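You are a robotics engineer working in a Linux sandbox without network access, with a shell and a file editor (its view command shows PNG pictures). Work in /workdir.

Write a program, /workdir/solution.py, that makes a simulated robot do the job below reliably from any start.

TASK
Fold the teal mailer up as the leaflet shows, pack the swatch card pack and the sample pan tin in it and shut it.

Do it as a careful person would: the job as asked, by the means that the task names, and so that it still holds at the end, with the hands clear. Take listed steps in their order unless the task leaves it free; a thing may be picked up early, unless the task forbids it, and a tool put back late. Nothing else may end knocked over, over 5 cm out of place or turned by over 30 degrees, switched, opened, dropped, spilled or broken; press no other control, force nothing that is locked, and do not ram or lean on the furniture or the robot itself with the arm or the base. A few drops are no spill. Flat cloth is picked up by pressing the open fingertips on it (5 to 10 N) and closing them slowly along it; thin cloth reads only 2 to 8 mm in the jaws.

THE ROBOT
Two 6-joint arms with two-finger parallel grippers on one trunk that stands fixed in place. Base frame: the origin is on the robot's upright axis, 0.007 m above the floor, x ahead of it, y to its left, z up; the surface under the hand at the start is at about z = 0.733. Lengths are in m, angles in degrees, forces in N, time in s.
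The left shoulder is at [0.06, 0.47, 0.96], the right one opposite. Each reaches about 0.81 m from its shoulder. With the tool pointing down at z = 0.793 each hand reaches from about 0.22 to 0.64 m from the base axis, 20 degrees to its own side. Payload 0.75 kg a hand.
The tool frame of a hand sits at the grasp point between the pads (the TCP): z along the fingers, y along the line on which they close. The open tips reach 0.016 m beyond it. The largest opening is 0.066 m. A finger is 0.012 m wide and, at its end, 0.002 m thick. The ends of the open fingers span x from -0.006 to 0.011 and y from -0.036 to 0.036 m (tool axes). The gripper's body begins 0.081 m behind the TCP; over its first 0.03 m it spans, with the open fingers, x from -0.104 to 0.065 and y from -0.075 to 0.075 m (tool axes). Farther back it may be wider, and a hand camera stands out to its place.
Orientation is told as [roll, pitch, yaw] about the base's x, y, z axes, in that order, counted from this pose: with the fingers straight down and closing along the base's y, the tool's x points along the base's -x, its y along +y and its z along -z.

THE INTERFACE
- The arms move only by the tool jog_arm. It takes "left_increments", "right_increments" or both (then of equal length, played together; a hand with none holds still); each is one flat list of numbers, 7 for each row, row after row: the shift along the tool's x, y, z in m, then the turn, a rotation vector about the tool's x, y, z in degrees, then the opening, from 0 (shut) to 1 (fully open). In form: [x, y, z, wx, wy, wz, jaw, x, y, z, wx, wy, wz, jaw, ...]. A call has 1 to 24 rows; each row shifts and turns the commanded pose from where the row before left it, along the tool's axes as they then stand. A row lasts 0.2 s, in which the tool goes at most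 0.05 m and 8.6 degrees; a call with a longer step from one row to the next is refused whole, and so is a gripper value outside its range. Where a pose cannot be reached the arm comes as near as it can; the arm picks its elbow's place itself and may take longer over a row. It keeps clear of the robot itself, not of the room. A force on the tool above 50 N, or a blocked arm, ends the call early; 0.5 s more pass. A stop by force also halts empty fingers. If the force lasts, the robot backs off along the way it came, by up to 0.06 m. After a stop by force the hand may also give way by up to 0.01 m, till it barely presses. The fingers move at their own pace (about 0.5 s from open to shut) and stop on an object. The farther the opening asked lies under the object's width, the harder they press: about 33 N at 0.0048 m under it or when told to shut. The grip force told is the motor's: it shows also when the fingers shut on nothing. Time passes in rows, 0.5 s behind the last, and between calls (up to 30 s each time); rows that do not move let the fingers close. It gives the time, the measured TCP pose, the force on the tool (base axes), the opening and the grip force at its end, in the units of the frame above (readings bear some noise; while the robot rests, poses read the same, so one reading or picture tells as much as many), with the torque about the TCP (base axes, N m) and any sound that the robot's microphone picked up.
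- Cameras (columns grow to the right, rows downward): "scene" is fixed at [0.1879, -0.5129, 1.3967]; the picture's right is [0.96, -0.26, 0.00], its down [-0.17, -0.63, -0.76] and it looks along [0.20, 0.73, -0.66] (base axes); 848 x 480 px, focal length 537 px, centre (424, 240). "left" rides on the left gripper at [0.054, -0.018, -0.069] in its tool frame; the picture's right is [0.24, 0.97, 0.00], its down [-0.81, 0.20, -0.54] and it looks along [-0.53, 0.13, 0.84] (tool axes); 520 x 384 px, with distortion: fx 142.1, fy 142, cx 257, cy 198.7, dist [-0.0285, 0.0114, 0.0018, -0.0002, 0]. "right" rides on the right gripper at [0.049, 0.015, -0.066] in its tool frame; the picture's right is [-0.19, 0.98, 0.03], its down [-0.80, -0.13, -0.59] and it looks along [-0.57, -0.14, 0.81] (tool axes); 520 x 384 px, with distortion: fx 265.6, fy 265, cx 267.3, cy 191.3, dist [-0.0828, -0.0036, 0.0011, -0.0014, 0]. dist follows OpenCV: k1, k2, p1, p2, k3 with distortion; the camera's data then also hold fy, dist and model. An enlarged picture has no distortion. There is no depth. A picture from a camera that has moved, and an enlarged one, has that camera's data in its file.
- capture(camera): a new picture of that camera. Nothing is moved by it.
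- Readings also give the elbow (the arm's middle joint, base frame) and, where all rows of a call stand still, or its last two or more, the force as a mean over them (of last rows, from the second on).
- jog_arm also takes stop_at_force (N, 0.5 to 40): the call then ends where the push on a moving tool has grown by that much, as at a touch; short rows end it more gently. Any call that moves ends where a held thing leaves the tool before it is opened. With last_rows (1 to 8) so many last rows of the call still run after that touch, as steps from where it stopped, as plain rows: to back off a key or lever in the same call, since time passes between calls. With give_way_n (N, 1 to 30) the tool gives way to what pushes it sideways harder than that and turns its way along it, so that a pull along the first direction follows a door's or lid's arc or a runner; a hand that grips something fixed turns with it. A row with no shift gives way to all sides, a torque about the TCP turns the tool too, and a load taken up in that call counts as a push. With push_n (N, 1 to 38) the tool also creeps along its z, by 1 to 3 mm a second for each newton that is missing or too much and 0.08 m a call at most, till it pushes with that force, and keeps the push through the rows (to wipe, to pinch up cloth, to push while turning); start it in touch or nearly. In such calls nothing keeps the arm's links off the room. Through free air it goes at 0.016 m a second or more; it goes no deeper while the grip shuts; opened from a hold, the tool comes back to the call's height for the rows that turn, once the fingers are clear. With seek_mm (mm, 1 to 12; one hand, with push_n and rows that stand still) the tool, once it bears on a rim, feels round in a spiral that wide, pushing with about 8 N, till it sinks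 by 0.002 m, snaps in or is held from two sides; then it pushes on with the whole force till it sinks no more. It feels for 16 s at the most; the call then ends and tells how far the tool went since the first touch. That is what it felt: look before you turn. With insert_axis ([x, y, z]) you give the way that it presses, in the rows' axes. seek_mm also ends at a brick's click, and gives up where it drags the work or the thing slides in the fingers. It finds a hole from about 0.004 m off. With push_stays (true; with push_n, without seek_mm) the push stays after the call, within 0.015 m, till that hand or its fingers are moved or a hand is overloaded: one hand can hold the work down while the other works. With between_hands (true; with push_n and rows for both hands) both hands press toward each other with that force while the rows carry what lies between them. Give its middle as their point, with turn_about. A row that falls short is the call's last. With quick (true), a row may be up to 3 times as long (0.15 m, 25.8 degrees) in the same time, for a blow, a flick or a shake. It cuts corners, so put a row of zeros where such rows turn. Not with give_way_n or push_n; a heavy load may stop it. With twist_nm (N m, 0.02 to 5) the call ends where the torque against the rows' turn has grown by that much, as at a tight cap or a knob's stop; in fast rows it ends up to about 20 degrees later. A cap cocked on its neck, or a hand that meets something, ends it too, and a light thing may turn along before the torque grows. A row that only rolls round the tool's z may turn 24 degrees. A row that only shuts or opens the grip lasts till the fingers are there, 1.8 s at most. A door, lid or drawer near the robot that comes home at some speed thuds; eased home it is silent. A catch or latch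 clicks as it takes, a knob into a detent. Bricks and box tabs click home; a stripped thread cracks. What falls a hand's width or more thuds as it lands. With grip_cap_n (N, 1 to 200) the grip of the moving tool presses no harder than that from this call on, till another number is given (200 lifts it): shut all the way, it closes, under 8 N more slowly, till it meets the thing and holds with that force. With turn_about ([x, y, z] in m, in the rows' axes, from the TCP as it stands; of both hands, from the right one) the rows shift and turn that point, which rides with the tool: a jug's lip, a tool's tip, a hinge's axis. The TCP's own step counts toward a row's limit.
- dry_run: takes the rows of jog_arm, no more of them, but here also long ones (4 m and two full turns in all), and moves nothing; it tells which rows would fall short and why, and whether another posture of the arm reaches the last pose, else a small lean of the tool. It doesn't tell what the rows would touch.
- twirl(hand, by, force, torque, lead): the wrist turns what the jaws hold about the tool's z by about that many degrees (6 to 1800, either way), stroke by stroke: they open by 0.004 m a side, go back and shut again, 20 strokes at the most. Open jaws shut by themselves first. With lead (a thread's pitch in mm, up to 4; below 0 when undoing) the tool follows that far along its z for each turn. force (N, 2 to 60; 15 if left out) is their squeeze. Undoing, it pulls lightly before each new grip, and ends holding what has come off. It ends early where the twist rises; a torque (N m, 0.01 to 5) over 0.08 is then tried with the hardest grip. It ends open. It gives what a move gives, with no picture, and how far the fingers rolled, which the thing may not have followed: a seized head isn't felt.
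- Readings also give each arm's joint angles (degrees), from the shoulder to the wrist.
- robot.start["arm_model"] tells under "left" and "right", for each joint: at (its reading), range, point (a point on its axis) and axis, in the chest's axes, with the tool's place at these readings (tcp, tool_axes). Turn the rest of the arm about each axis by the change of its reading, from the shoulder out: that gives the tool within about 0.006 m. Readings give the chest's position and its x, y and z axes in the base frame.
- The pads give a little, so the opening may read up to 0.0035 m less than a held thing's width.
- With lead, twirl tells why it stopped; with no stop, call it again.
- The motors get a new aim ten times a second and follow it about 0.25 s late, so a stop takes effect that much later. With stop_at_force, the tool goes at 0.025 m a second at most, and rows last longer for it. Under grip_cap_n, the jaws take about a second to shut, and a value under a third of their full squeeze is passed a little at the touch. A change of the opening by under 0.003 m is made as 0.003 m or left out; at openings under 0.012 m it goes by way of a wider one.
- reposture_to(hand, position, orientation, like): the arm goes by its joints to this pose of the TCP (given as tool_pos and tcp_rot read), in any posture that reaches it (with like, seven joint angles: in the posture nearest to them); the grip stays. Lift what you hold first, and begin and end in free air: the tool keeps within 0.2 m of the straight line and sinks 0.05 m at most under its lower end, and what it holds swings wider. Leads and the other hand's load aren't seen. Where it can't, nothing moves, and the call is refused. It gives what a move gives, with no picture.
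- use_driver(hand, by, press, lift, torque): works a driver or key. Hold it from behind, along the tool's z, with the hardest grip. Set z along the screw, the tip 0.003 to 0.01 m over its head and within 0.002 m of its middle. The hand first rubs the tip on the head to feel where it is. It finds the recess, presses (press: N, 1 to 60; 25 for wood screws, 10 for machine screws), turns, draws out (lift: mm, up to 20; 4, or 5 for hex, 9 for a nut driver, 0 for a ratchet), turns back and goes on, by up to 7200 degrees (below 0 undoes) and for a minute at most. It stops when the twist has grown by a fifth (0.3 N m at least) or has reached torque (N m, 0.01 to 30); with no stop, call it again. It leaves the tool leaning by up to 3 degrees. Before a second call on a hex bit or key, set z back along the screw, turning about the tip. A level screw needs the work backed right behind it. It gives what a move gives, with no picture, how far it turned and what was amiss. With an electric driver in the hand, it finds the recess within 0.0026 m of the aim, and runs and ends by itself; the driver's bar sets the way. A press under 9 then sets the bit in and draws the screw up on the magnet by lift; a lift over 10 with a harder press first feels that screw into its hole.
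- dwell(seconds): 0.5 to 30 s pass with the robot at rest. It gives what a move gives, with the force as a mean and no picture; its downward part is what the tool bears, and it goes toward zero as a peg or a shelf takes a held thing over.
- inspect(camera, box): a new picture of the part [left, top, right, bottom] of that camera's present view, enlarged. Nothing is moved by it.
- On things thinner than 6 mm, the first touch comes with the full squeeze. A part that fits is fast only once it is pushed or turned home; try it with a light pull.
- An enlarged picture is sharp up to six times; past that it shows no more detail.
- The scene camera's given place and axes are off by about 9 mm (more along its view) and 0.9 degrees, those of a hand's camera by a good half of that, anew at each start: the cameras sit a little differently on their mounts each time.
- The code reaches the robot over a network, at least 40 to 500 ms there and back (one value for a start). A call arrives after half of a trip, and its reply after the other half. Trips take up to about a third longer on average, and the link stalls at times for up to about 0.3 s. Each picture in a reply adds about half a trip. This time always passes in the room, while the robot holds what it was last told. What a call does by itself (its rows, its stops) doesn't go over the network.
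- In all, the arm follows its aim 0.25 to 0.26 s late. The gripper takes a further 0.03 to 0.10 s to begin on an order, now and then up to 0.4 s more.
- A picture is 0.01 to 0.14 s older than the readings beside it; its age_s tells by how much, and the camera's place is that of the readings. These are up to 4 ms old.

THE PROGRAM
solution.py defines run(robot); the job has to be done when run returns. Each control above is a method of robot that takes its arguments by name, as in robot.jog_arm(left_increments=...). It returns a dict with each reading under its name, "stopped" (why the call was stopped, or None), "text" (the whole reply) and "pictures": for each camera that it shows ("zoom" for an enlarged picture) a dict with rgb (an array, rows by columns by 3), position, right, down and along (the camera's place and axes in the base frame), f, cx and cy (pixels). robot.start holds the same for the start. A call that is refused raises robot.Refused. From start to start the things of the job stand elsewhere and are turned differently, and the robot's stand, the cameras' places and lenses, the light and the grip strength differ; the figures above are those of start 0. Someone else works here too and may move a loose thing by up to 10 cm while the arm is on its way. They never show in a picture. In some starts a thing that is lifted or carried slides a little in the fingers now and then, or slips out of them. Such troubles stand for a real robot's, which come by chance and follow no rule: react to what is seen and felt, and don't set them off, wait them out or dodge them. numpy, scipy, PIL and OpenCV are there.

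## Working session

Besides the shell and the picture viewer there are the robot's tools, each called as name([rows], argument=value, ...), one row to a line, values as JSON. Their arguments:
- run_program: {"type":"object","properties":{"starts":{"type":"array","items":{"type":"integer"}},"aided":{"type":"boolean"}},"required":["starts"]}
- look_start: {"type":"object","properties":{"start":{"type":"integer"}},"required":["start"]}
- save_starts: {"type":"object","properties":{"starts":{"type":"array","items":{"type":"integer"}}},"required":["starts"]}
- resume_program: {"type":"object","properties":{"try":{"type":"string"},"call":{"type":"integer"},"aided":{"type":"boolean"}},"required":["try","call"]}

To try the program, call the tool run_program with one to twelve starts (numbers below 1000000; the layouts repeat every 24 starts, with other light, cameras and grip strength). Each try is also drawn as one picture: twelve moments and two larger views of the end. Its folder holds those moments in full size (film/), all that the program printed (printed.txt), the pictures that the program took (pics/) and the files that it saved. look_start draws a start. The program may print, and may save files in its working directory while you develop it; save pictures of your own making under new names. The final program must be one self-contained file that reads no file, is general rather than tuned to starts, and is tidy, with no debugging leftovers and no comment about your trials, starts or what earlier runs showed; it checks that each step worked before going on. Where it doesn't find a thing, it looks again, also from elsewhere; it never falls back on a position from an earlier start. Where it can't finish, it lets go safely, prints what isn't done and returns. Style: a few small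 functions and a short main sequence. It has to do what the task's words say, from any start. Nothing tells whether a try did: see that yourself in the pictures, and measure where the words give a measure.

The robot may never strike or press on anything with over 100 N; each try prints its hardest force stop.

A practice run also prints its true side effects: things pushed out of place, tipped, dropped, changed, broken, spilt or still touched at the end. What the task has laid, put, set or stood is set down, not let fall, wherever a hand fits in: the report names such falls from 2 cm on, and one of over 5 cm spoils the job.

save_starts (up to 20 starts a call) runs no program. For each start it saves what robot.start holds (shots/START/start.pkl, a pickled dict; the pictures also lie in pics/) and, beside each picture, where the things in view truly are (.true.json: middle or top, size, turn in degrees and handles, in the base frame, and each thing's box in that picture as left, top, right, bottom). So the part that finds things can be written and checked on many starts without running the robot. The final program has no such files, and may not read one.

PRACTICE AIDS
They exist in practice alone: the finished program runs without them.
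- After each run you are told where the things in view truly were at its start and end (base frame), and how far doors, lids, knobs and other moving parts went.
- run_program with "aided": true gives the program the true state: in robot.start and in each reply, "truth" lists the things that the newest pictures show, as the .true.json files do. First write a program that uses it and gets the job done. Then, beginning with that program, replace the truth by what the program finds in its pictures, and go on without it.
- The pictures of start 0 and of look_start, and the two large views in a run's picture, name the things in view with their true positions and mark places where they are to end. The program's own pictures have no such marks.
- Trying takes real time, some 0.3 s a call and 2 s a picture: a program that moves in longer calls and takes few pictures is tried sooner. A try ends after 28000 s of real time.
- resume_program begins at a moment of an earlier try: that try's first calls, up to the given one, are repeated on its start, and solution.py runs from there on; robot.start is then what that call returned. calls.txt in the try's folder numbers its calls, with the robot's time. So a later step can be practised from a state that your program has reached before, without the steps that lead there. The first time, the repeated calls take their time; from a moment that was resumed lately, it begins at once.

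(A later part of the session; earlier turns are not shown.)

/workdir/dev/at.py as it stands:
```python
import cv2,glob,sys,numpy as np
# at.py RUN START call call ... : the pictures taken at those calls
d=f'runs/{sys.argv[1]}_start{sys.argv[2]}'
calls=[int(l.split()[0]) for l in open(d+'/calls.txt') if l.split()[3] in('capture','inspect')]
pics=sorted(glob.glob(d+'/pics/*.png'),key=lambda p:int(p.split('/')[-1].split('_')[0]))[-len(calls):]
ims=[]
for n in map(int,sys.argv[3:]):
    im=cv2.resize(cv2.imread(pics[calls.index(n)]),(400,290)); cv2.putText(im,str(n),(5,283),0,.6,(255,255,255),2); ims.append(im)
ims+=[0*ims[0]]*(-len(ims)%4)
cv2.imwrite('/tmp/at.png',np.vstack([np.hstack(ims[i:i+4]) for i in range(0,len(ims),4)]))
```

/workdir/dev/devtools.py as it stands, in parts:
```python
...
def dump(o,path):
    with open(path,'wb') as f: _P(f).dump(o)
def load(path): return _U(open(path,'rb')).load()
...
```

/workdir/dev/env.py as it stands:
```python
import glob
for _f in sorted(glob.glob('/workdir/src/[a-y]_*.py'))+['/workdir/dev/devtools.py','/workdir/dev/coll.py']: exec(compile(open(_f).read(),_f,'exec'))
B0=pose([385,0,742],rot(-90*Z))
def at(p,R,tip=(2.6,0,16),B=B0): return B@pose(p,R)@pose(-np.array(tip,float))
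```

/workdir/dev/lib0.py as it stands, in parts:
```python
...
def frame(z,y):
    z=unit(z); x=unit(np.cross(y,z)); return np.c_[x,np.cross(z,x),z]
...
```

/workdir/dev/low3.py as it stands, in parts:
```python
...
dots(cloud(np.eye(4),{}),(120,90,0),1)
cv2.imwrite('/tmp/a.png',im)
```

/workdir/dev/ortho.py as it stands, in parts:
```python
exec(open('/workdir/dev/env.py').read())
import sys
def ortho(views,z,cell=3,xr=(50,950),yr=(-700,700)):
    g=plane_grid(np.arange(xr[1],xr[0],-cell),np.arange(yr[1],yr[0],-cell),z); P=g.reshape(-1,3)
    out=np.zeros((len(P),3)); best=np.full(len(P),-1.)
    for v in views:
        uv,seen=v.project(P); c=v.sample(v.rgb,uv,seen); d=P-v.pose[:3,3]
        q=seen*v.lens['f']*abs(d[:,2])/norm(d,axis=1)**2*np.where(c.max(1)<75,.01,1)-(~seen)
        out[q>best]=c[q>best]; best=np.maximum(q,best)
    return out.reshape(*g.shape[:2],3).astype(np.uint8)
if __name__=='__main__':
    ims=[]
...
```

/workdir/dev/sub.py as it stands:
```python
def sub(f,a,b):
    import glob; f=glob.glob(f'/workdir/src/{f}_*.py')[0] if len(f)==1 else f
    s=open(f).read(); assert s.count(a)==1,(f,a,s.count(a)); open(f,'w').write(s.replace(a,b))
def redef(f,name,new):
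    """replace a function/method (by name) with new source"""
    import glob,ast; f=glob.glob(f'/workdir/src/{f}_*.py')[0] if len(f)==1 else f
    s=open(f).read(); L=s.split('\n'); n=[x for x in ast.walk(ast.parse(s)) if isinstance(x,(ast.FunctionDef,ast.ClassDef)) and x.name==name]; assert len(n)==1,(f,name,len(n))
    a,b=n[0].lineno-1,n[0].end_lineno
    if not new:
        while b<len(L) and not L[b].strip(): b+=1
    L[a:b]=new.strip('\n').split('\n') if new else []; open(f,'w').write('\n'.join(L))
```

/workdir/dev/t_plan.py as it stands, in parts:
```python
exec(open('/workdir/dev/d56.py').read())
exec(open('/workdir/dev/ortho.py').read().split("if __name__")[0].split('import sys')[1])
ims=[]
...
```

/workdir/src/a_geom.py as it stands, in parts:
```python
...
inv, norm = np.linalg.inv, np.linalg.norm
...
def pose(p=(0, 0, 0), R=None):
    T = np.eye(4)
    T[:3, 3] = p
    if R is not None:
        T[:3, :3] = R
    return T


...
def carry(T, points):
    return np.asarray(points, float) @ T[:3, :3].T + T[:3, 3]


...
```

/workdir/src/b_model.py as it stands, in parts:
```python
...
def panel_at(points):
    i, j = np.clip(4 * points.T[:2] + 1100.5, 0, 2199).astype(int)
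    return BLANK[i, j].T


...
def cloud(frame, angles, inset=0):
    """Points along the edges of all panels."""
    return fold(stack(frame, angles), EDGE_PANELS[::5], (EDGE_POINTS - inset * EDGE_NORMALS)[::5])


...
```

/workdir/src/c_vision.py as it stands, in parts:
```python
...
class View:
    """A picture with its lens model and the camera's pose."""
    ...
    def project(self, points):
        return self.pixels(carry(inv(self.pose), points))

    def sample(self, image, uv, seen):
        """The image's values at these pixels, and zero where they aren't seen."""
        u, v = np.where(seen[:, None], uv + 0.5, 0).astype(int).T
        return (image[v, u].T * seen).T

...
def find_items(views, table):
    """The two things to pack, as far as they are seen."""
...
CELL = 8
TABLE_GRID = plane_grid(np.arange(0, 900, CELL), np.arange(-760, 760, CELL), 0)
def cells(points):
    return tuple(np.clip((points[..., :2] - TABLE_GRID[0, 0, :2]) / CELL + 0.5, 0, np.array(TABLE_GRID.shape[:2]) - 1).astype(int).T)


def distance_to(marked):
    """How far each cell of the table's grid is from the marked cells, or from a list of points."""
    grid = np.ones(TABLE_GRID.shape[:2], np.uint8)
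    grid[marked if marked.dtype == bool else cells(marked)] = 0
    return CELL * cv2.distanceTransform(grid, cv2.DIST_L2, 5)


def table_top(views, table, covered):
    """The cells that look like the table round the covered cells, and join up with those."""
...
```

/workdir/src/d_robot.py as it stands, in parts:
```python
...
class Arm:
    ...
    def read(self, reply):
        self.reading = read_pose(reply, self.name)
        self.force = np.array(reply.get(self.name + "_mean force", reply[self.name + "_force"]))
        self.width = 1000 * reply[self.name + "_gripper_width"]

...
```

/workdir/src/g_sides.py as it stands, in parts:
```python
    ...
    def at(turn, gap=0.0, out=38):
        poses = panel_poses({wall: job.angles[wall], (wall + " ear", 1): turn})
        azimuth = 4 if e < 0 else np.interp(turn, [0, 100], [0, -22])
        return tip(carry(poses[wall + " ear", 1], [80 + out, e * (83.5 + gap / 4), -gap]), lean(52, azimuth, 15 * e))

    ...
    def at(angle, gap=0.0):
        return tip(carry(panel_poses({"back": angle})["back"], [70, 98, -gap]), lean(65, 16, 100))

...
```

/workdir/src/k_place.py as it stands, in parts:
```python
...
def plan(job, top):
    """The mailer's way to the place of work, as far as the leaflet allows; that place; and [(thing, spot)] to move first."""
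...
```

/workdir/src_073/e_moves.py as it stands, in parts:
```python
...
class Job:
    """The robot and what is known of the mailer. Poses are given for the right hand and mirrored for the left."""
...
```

run_program(starts=[2400], aided=true)

```text
start 2400: the program ran to its end; ended at 111 s after 47 calls; force stops 0; side effects: none; picture: runs/089_start2400/film.png
truly, at the start (base frame, m): teal mailer middle [0.358, 0.144, 0.734], turned -172.0 degrees; swatch card pack middle [0.449, -0.189, 0.741], turned 79.0 degrees; teal mailer inside top [0.359, 0.14, 0.736], turned -172.0 degrees; sample pan tin middle [0.442, 0.357, 0.742], turned 47.0 degrees; teal mailer front wall middle [0.348, 0.223, 0.734], turned to 0.0 degrees (shut 90.0, open 0.0); teal mailer left front ear middle [0.449, 0.236, 0.734], turned to -0.0 degrees (shut 90.0, open 0.0); teal mailer right lid wing middle [0.287, -0.027, 0.734], turned to 0.0 degrees (shut 90.0, open 0.0); teal mailer left outer wall middle [0.47, 0.159, 0.734], turned to -0.0 degrees (shut 90.0, open 0.0); teal mailer right front ear middle [0.246, 0.208, 0.734], turned to -0.0 degrees (shut 90.0, open 0.0); teal mailer right back ear middle [0.267, 0.052, 0.734], turned to 0.0 degrees (shut 90.0, open 0.0); teal mailer left wall top middle [0.502, 0.163, 0.734], turned to -0.0 degrees (shut 90.0, open 0.0); teal mailer lid middle [0.38, -0.015, 0.734], turned to -0.0 degrees (shut 90.0, open 0.0); teal mailer back wall middle [0.369, 0.064, 0.734], turned to -0.0 degrees (shut 90.0, open 0.0); teal mailer left inner wall middle [0.533, 0.167, 0.734], turned to -0.0 degrees (shut 90.0, open 0.0); teal mailer tuck flap middle [0.39, -0.089, 0.734], turned to -0.0 degrees (shut 90.0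, open 0.0); teal mailer right outer wall middle [0.247, 0.129, 0.734], turned to -0.0 degrees (shut 90.0, open 0.0)
truly, at the end (base frame, m): teal mailer middle [0.358, 0.144, 0.734], turned -172.0 degrees; swatch card pack middle [0.449, -0.189, 0.741], turned 79.0 degrees; teal mailer inside top [0.359, 0.14, 0.736], turned -172.0 degrees; sample pan tin middle [0.442, 0.357, 0.742], turned 47.0 degrees; teal mailer front wall middle [0.348, 0.223, 0.734], turned to 0.0 degrees (shut 90.0, open 0.0); teal mailer right front ear middle [0.246, 0.208, 0.734], turned to -0.0 degrees (shut 90.0, open 0.0); teal mailer left front ear middle [0.449, 0.236, 0.734], turned to -0.0 degrees (shut 90.0, open 0.0); teal mailer right outer wall middle [0.247, 0.129, 0.734], turned to -0.0 degrees (shut 90.0, open 0.0); teal mailer right wall top middle [0.215, 0.124, 0.734], turned to -0.0 degrees (shut 90.0, open 0.0); teal mailer left outer wall middle [0.47, 0.159, 0.734], turned to -0.0 degrees (shut 90.0, open 0.0); teal mailer right inner wall middle [0.184, 0.12, 0.734], turned to -0.0 degrees (shut 90.0, open 0.0); teal mailer left wall top middle [0.502, 0.163, 0.734], turned to -0.0 degrees (shut 90.0, open 0.0); teal mailer tuck flap middle [0.39, -0.089, 0.734], turned to -0.0 degrees (shut 90.0, open 0.0); teal mailer left inner wall middle [0.533, 0.167, 0.734], turned to -0.0 degrees (shut 90.0, open 0.0); teal mailer back wall middle [0.369, 0.064, 0.734], turned to -0.0 degrees (shut 90.0, open 0.0); teal mailer right back ear middle [0.267, 0.052, 0.734], turned to 0.0 degrees (shut 90.0, open 0.0)
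truly, parts that move: teal mailer front wall turns from 90 (shut) to 0 (open) degrees: 0 at the start, 0 to 0 on the way, 0 at the end; teal mailer left front ear turns from 90 (shut) to 0 (open) degrees: -0 at the start, -0 to -0 on the way, -0 at the end; teal mailer right lid wing turns from 90 (shut) to 0 (open) degrees: 0 at the start, 0 to 0 on the way, 0 at the end; teal mailer left outer wall turns from 90 (shut) to 0 (open) degrees: -0 at the start, -0 to -0 on the way, -0 at the end; teal mailer right front ear turns from 90 (shut) to 0 (open) degrees: -0 at the start, -0 to -0 on the way, -0 at the end; teal mailer right back ear turns from 90 (shut) to 0 (open) degrees: 0 at the start, 0 to 0 on the way, 0 at the end; teal mailer left wall top turns from 90 (shut) to 0 (open) degrees: -0 at the start, -0 to -0 on the way, -0 at the end; teal mailer lid turns from 90 (shut) to 0 (open) degrees: -0 at the start, -0 to -0 on the way, -0 at the end
```

```bash
cd /workdir && sed -n '/def mkview/,/^[a-zA-Z]/p' dev/*.py | head -12; cat dev/ortho.py | head -20; cat > dev/t_map2.py <<'P'
import sys; exec(open('/workdir/dev/env.py').read())
exec(open('/workdir/dev/ortho.py').read().split("if __name__")[0].split('import sys')[1])
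def mk(lens,p,s):
    v=View(lens); v.pose=p; v.side=s; return v
def first(run):
    d=pickle.load(open(f'/workdir/runs/{run}/over.pkl','rb')); V=[mk(*a) for a in d['views']]
    job=Job(None,d['frame']); job.angles=d['angles']; job.items=find_items(V,job.frame[2,3]); return job,V
def draw(run,job,V):
    z=job.frame[2,3]
    cov=(panel_at(carry(inv(job.frame),TABLE_GRID))>0)|(distance_to(np.array([i.pose[:3,3] for i in job.items]))<40)
    top=table_top(V,z,cov); im=ortho(V,z,3,(100,800),(-760,760)); px=lambda p:(int((760-p[1])/3),int((800-p[0])/3))
    for p in TABLE_GRID[top&(distance_to(~top)<9)]: cv2.circle(im,px(p),1,(0,0,255),-1)
    path,work,moves=plan(job,top)
    for p in carry(path[-1],cloud(np.eye(4),{})): cv2.circle(im,px(p),1,(255,0,255),-1)
    for it,sp in moves: cv2.arrowedLine(im,px(it.pose[:2,3]),px(sp),(255,0,0),2)
    cv2.putText(im,run,(5,20),0,.7,(255,0,0),2); return im
if __name__=='__main__':
    ims=[draw(r,*first(r)) for r in sys.argv[1:]]; n=min(3,len(ims)); ims+=[0*ims[0]]*(-len(ims)%n)
    cv2.imwrite('/tmp/a.png',np.vstack([np.hstack(ims[i:i+n]) for i in range(0,len(ims),n)])[...,::-1])
P
python dev/t_map2.py 089_start2400 070_start0 073_start120
```

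```text
def mkview(lens,T,side):
    v=View(lens); v.pose,v.side=T,side; return v
def sheet(ims,cols,w,path='/workdir/view/a.png'):
exec(open('/workdir/dev/env.py').read())
import sys
def ortho(views,z,cell=3,xr=(50,950),yr=(-700,700)):
    g=plane_grid(np.arange(xr[1],xr[0],-cell),np.arange(yr[1],yr[0],-cell),z); P=g.reshape(-1,3)
    out=np.zeros((len(P),3)); best=np.full(len(P),-1.)
    for v in views:
        uv,seen=v.project(P); c=v.sample(v.rgb,uv,seen); d=P-v.pose[:3,3]
        q=seen*v.lens['f']*abs(d[:,2])/norm(d,axis=1)**2*np.where(c.max(1)<75,.01,1)-(~seen)
        out[q>best]=c[q>best]; best=np.maximum(q,best)
    return out.reshape(*g.shape[:2],3).astype(np.uint8)
if __name__=='__main__':
    ims=[]
    for s in map(int,sys.argv[1:]):
        st=pickle.load(open(f'/workdir/shots/{s}/start.pkl','rb')); z=[t for f in glob.glob(f'/workdir/shots/{s}/pics/*.true.json') for t in json.load(open(f))['things'] if t['name']=='teal mailer'][0]['foot_top_z'][0]*1000
        im=ortho([View(p) for p in st['pictures'].values()],z)
        px=lambda x,y:(int((700-y)/3),int((950-x)/3))
        cv2.line(im,px(170,700),px(170,-700),(255,0,0)); cv2.circle(im,px(385,0),3,(255,0,255),-1)
        for p in carry(B0,RIM): cv2.circle(im,px(*p[:2]),0,(255,0,255),-1)
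        cv2.putText(im,str(s),(5,20),0,.7,(255,255,0),2); ims.append(im)
    ims+=[0*im]*(-len(ims)%4)
```

View /tmp/a.png

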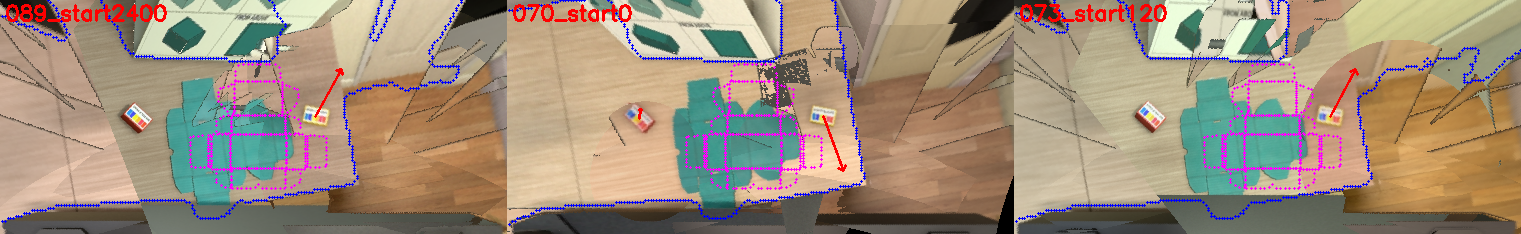

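```bash
cd /workdir && grep -n "^CELL" src/*.py; sed -n '/^class View/,/^def /p' src/c_vision.py | grep -n -A9 "def sample\|def robot" | cut -c1-160; cat > dev/t_map3.py <<'P'
import sys; exec(open('/workdir/dev/t_map2.py').read().split("if __name__=='__main__':\n    ims=[draw")[0])
S={}
for f in sorted(glob.glob('/workdir/runs/*/over.pkl')):
    run=f.split('/')[-2]; d=pickle.load(open(f,'rb'))
    if d['n']<52 and not any(d['angles'].values()): S[int(run.split('start')[1])]=run
order=sorted(S,key=lambda n:(n%24,n)); print(len(order),order)
out={}
for n in order:
    job,V=first(S[n]); z=job.frame[2,3]
    cov=(panel_at(carry(inv(job.frame),TABLE_GRID))>0)|(distance_to(np.array([i.pose[:3,3] for i in job.items]))<40)
    out[n]=(S[n],job.frame,[tuple(i) if isinstance(i,tuple) else i.__dict__ for i in job.items],cov)
pickle.dump(out,open('/tmp/maps.pkl','wb')); print(type(job.items[0]))
P
time python dev/t_map3.py
```

```text
src/c_vision.py:250:CELL = 8
37:    def sample(self, image, uv, seen):
38-        """The image's values at these pixels, and zero where they aren't seen."""
39-        u, v = np.where(seen[:, None], uv + 0.5, 0).astype(int).T
40-        return (image[v, u].T * seen).T
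41-
42-    def evidence(self):
43-        """+1 on teal card, -1 on anything else, 0 where the robot may be in the way."""
44-        return np.where(self.teal, 1.0, np.where(self.dark, 0.0, -1.0))
45-
46-    def profiles(self, local, tangents, normals, reach):
33 [0, 120, 2400, 1, 2, 3, 123, 4, 5, 6, 7, 4807, 8, 128, 9, 10, 130, 11, 131, 12, 13, 133, 14, 15, 135, 16, 48016, 17, 18, 139, 20, 21, 142]
<class '__main__.Item'>
real	0m22.159s
user	0m34.155s
sys	0m0.435s
```

```bash
cd /workdir && cat > dev/t_map4.py <<'P'
import sys; exec(open('/workdir/dev/t_map2.py').read().split("if __name__=='__main__':\n    ims=[draw")[0])
M=pickle.load(open('/tmp/maps.pkl','rb')); ims=[]
for n in map(int,sys.argv[1:]):
    run,frame,_,cov=M[n]; V=[mk(*a) for a in pickle.load(open(f'/workdir/runs/{run}/over.pkl','rb'))['views']]; z=frame[2,3]
    steps=[]
    for view in V:
        uv,seen=view.project(TABLE_GRID.reshape(-1,3)+z*Z); seen&=~view.sample(view.robot,uv,seen)
        c=np.log(view.sample(cv2.medianBlur(np.uint8(view.rgb),5),uv,seen)+10.).reshape(*cov.shape,3)
        g=cv2.morphologyEx(c,cv2.MORPH_GRADIENT,np.ones((3,3))).max(2)
        ok=cv2.erode(np.uint8(seen).reshape(cov.shape),np.ones((3,3)))>0
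        steps.append(np.where(ok,g,np.nan))
    import warnings; warnings.simplefilter('ignore')
    g=np.nan_to_num(np.nanmedian(steps,0),nan=1); top=table_top(V,z,cov)
    im=np.zeros((*cov.shape,3),np.uint8); im[:]=255; im[g>.06]=(255,255,120); im[g>.09]=(255,160,0); im[g>.13]=(220,0,0); im[~top]//=3; im[cov]=(0,160,160)
    im=cv2.resize(im[::-1,::-1][12:-12],None,fx=2,fy=2,interpolation=0); cv2.putText(im,str(n),(5,im.shape[0]-4),0,.5,(255,255,255),2); ims.append(im)
ims+=[0*ims[0]]*(-len(ims)%4)
cv2.imwrite('/tmp/a.png',np.vstack([np.hstack(ims[i:i+4]) for i in range(0,len(ims),4)])[...,::-1])
P
python dev/t_map4.py 0 120 2400 1 2 3 123 4 5 6 7 4807 8 128 9 10 130 11 131 12 13 133 14 15 135 16 48016 17 18 139 20 21
```

```text
(no output)
```

View /tmp/a.png

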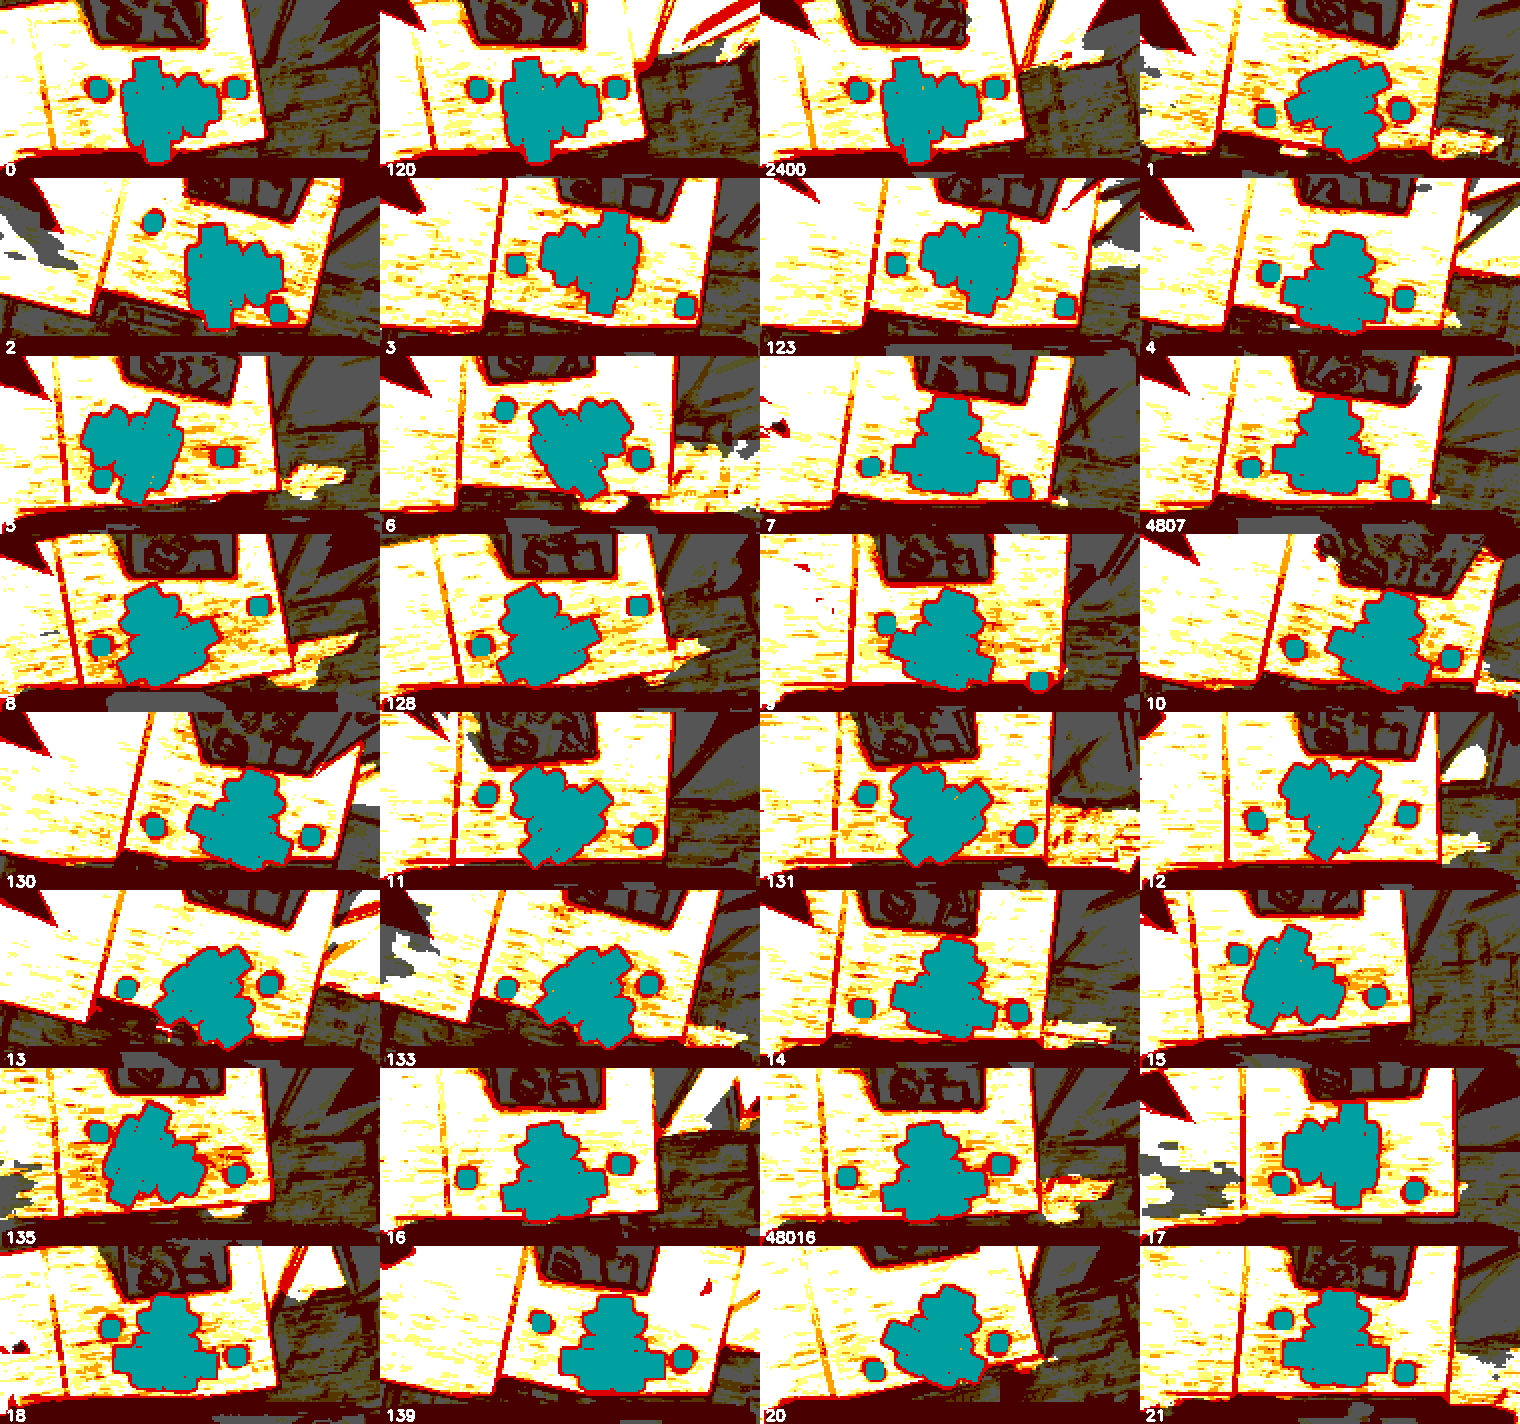

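```bash
cd /workdir && python - <<'P'
s=open('dev/t_map4.py').read()
s=s.replace("c=np.log(view.sample(cv2.medianBlur(np.uint8(view.rgb),5),uv,seen)+10.).reshape(*cov.shape,3)","c=np.log(cv2.medianBlur(np.uint8(view.sample(view.rgb,uv,seen)).reshape(*cov.shape,3),5)+10.)")
s=s.replace("np.ones((3,3)))>0","np.ones((5,5)))>0").replace("im[g>.06]=(255,255,120); im[g>.09]=(255,160,0); im[g>.13]","im[g>.04]=(255,255,120); im[g>.06]=(255,160,0); im[g>.08]")
open('dev/t_map4.py','w').write(s)
P
python dev/t_map4.py 120 2400 1 2 123 4 5 6 8 128 10 130 131 12 13 14 135 16 48016 18 139 21 9 17
```

```text
(no output)
```

View /tmp/a.png

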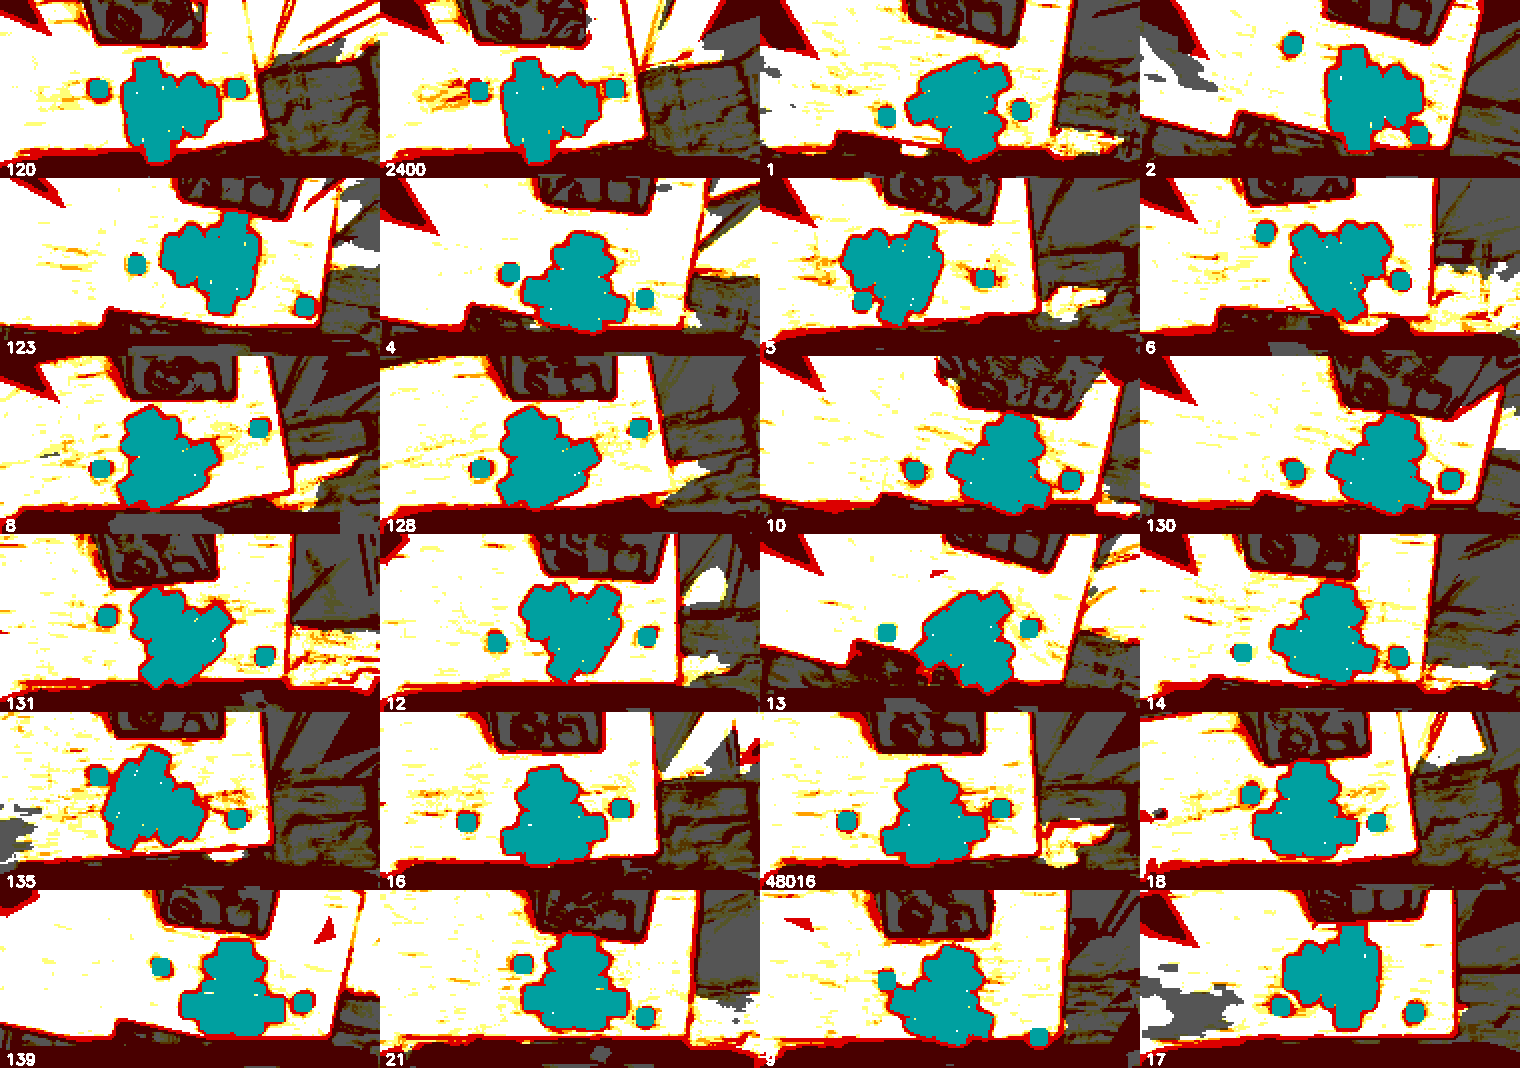

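```bash
cd /workdir && python - <<'P'
exec(open('dev/sub.py').read())
redef('c','table_top','''def beyond_sides(steps):
    """The cells that lie, to the left or right, outside a long straight line of these cells."""
    ahead, beyond = TABLE_GRID[..., 0] - 500, np.zeros_like(steps)
    for s, slope in product((1, -1), np.arange(-0.33, 0.34, 0.03)):
        lane = np.maximum((s * TABLE_GRID[..., 1] - slope * ahead) / CELL, 0).astype(int)
        lengths = CELL * np.bincount(lane[steps & (lane > 0) & (abs(ahead) < 220)])
        beyond |= lane > np.flatnonzero(lengths > 250).min(initial=lane.max())
    return beyond


def table_top(views, table, covered):
    """The cells that look like the table round the covered cells, join up with those and lie within its side edges."""
    apart, votes, steps = distance_to(covered).ravel(), np.zeros(covered.size), np.zeros(covered.shape)
    for view in views:
        uv, seen = view.project(TABLE_GRID.reshape(-1, 3) + table * Z)
        seen &= ~view.sample(view.robot, uv, seen)
        rgb, ring = view.sample(view.rgb, uv, seen), seen & (apart > 10) & (apart < 70)
        if ring.sum() > 60:
            off = np.log((rgb + 10) / np.median(rgb[ring] + 10, 0))
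            votes += seen * np.where((off.std(1) < 0.06) & (abs(off.mean(1)) < 0.28), 1, -1.2)
        plain = np.log(cv2.medianBlur(np.uint8(rgb).reshape(*covered.shape, 3), 5) + 10.0)
        step = cv2.morphologyEx(plain, cv2.MORPH_GRADIENT, np.ones((1, 3))).max(2) > 0.055
        steps += cv2.erode(np.uint8(seen & (apart > 10)).reshape(covered.shape), np.ones((5, 5))) * np.where(step, 1, -0.9)
    top = cv2.medianBlur(np.uint8((votes > 0) | (apart < 17)).reshape(covered.shape), 5)
    top[beyond_sides(steps > 0) & ~covered] = 0
    parts = cv2.connectedComponents(top)[1]
    return np.isin(parts, parts[covered]) & (parts > 0)
''')
P
time python dev/t_map2.py $(python -c "
import pickle; M=pickle.load(open('/tmp/maps.pkl','rb')); print(*[M[n][0] for n in (0,120,2400,1,2,123,4,5,6,128,10,131,13,15,135,16,48016,18,139,20,21)])")
```

```text
real	0m32.496s
user	0m46.272s
sys	0m0.307s
```

View /tmp/a.png

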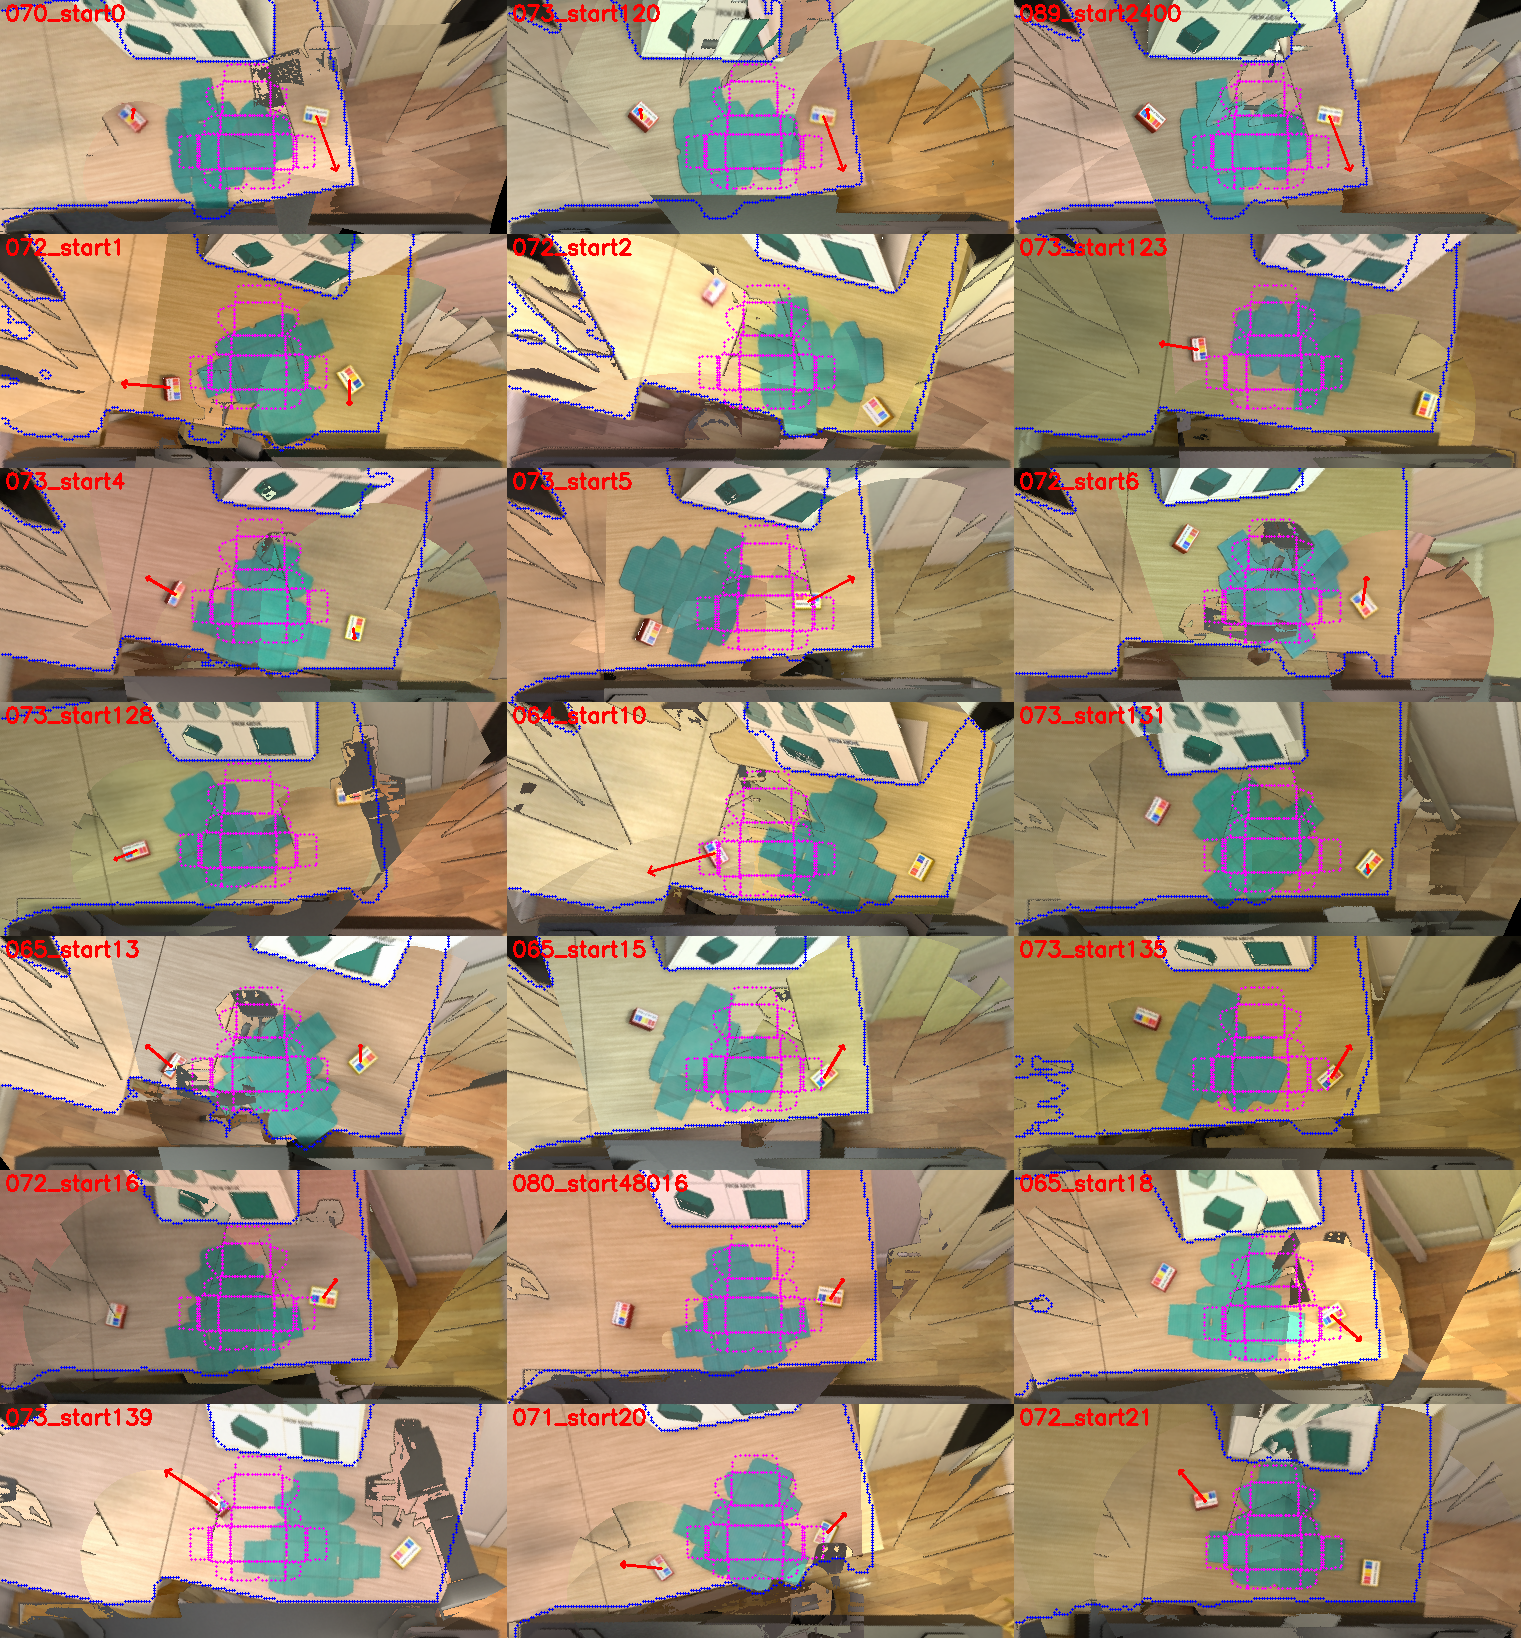

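```bash
cd /workdir && python dev/at.py 088 12008 258 308 327 337 347 357 367 379 && cp /tmp/at.png /tmp/at1.png && python dev/at.py 088 26419 218 268 285 295 305 315 325 334 && python -c "
import cv2,numpy as np; cv2.imwrite('/tmp/at.png',np.vstack([cv2.imread('/tmp/at1.png'),cv2.imread('/tmp/at.png')]))"
```

```text
(no output)
```

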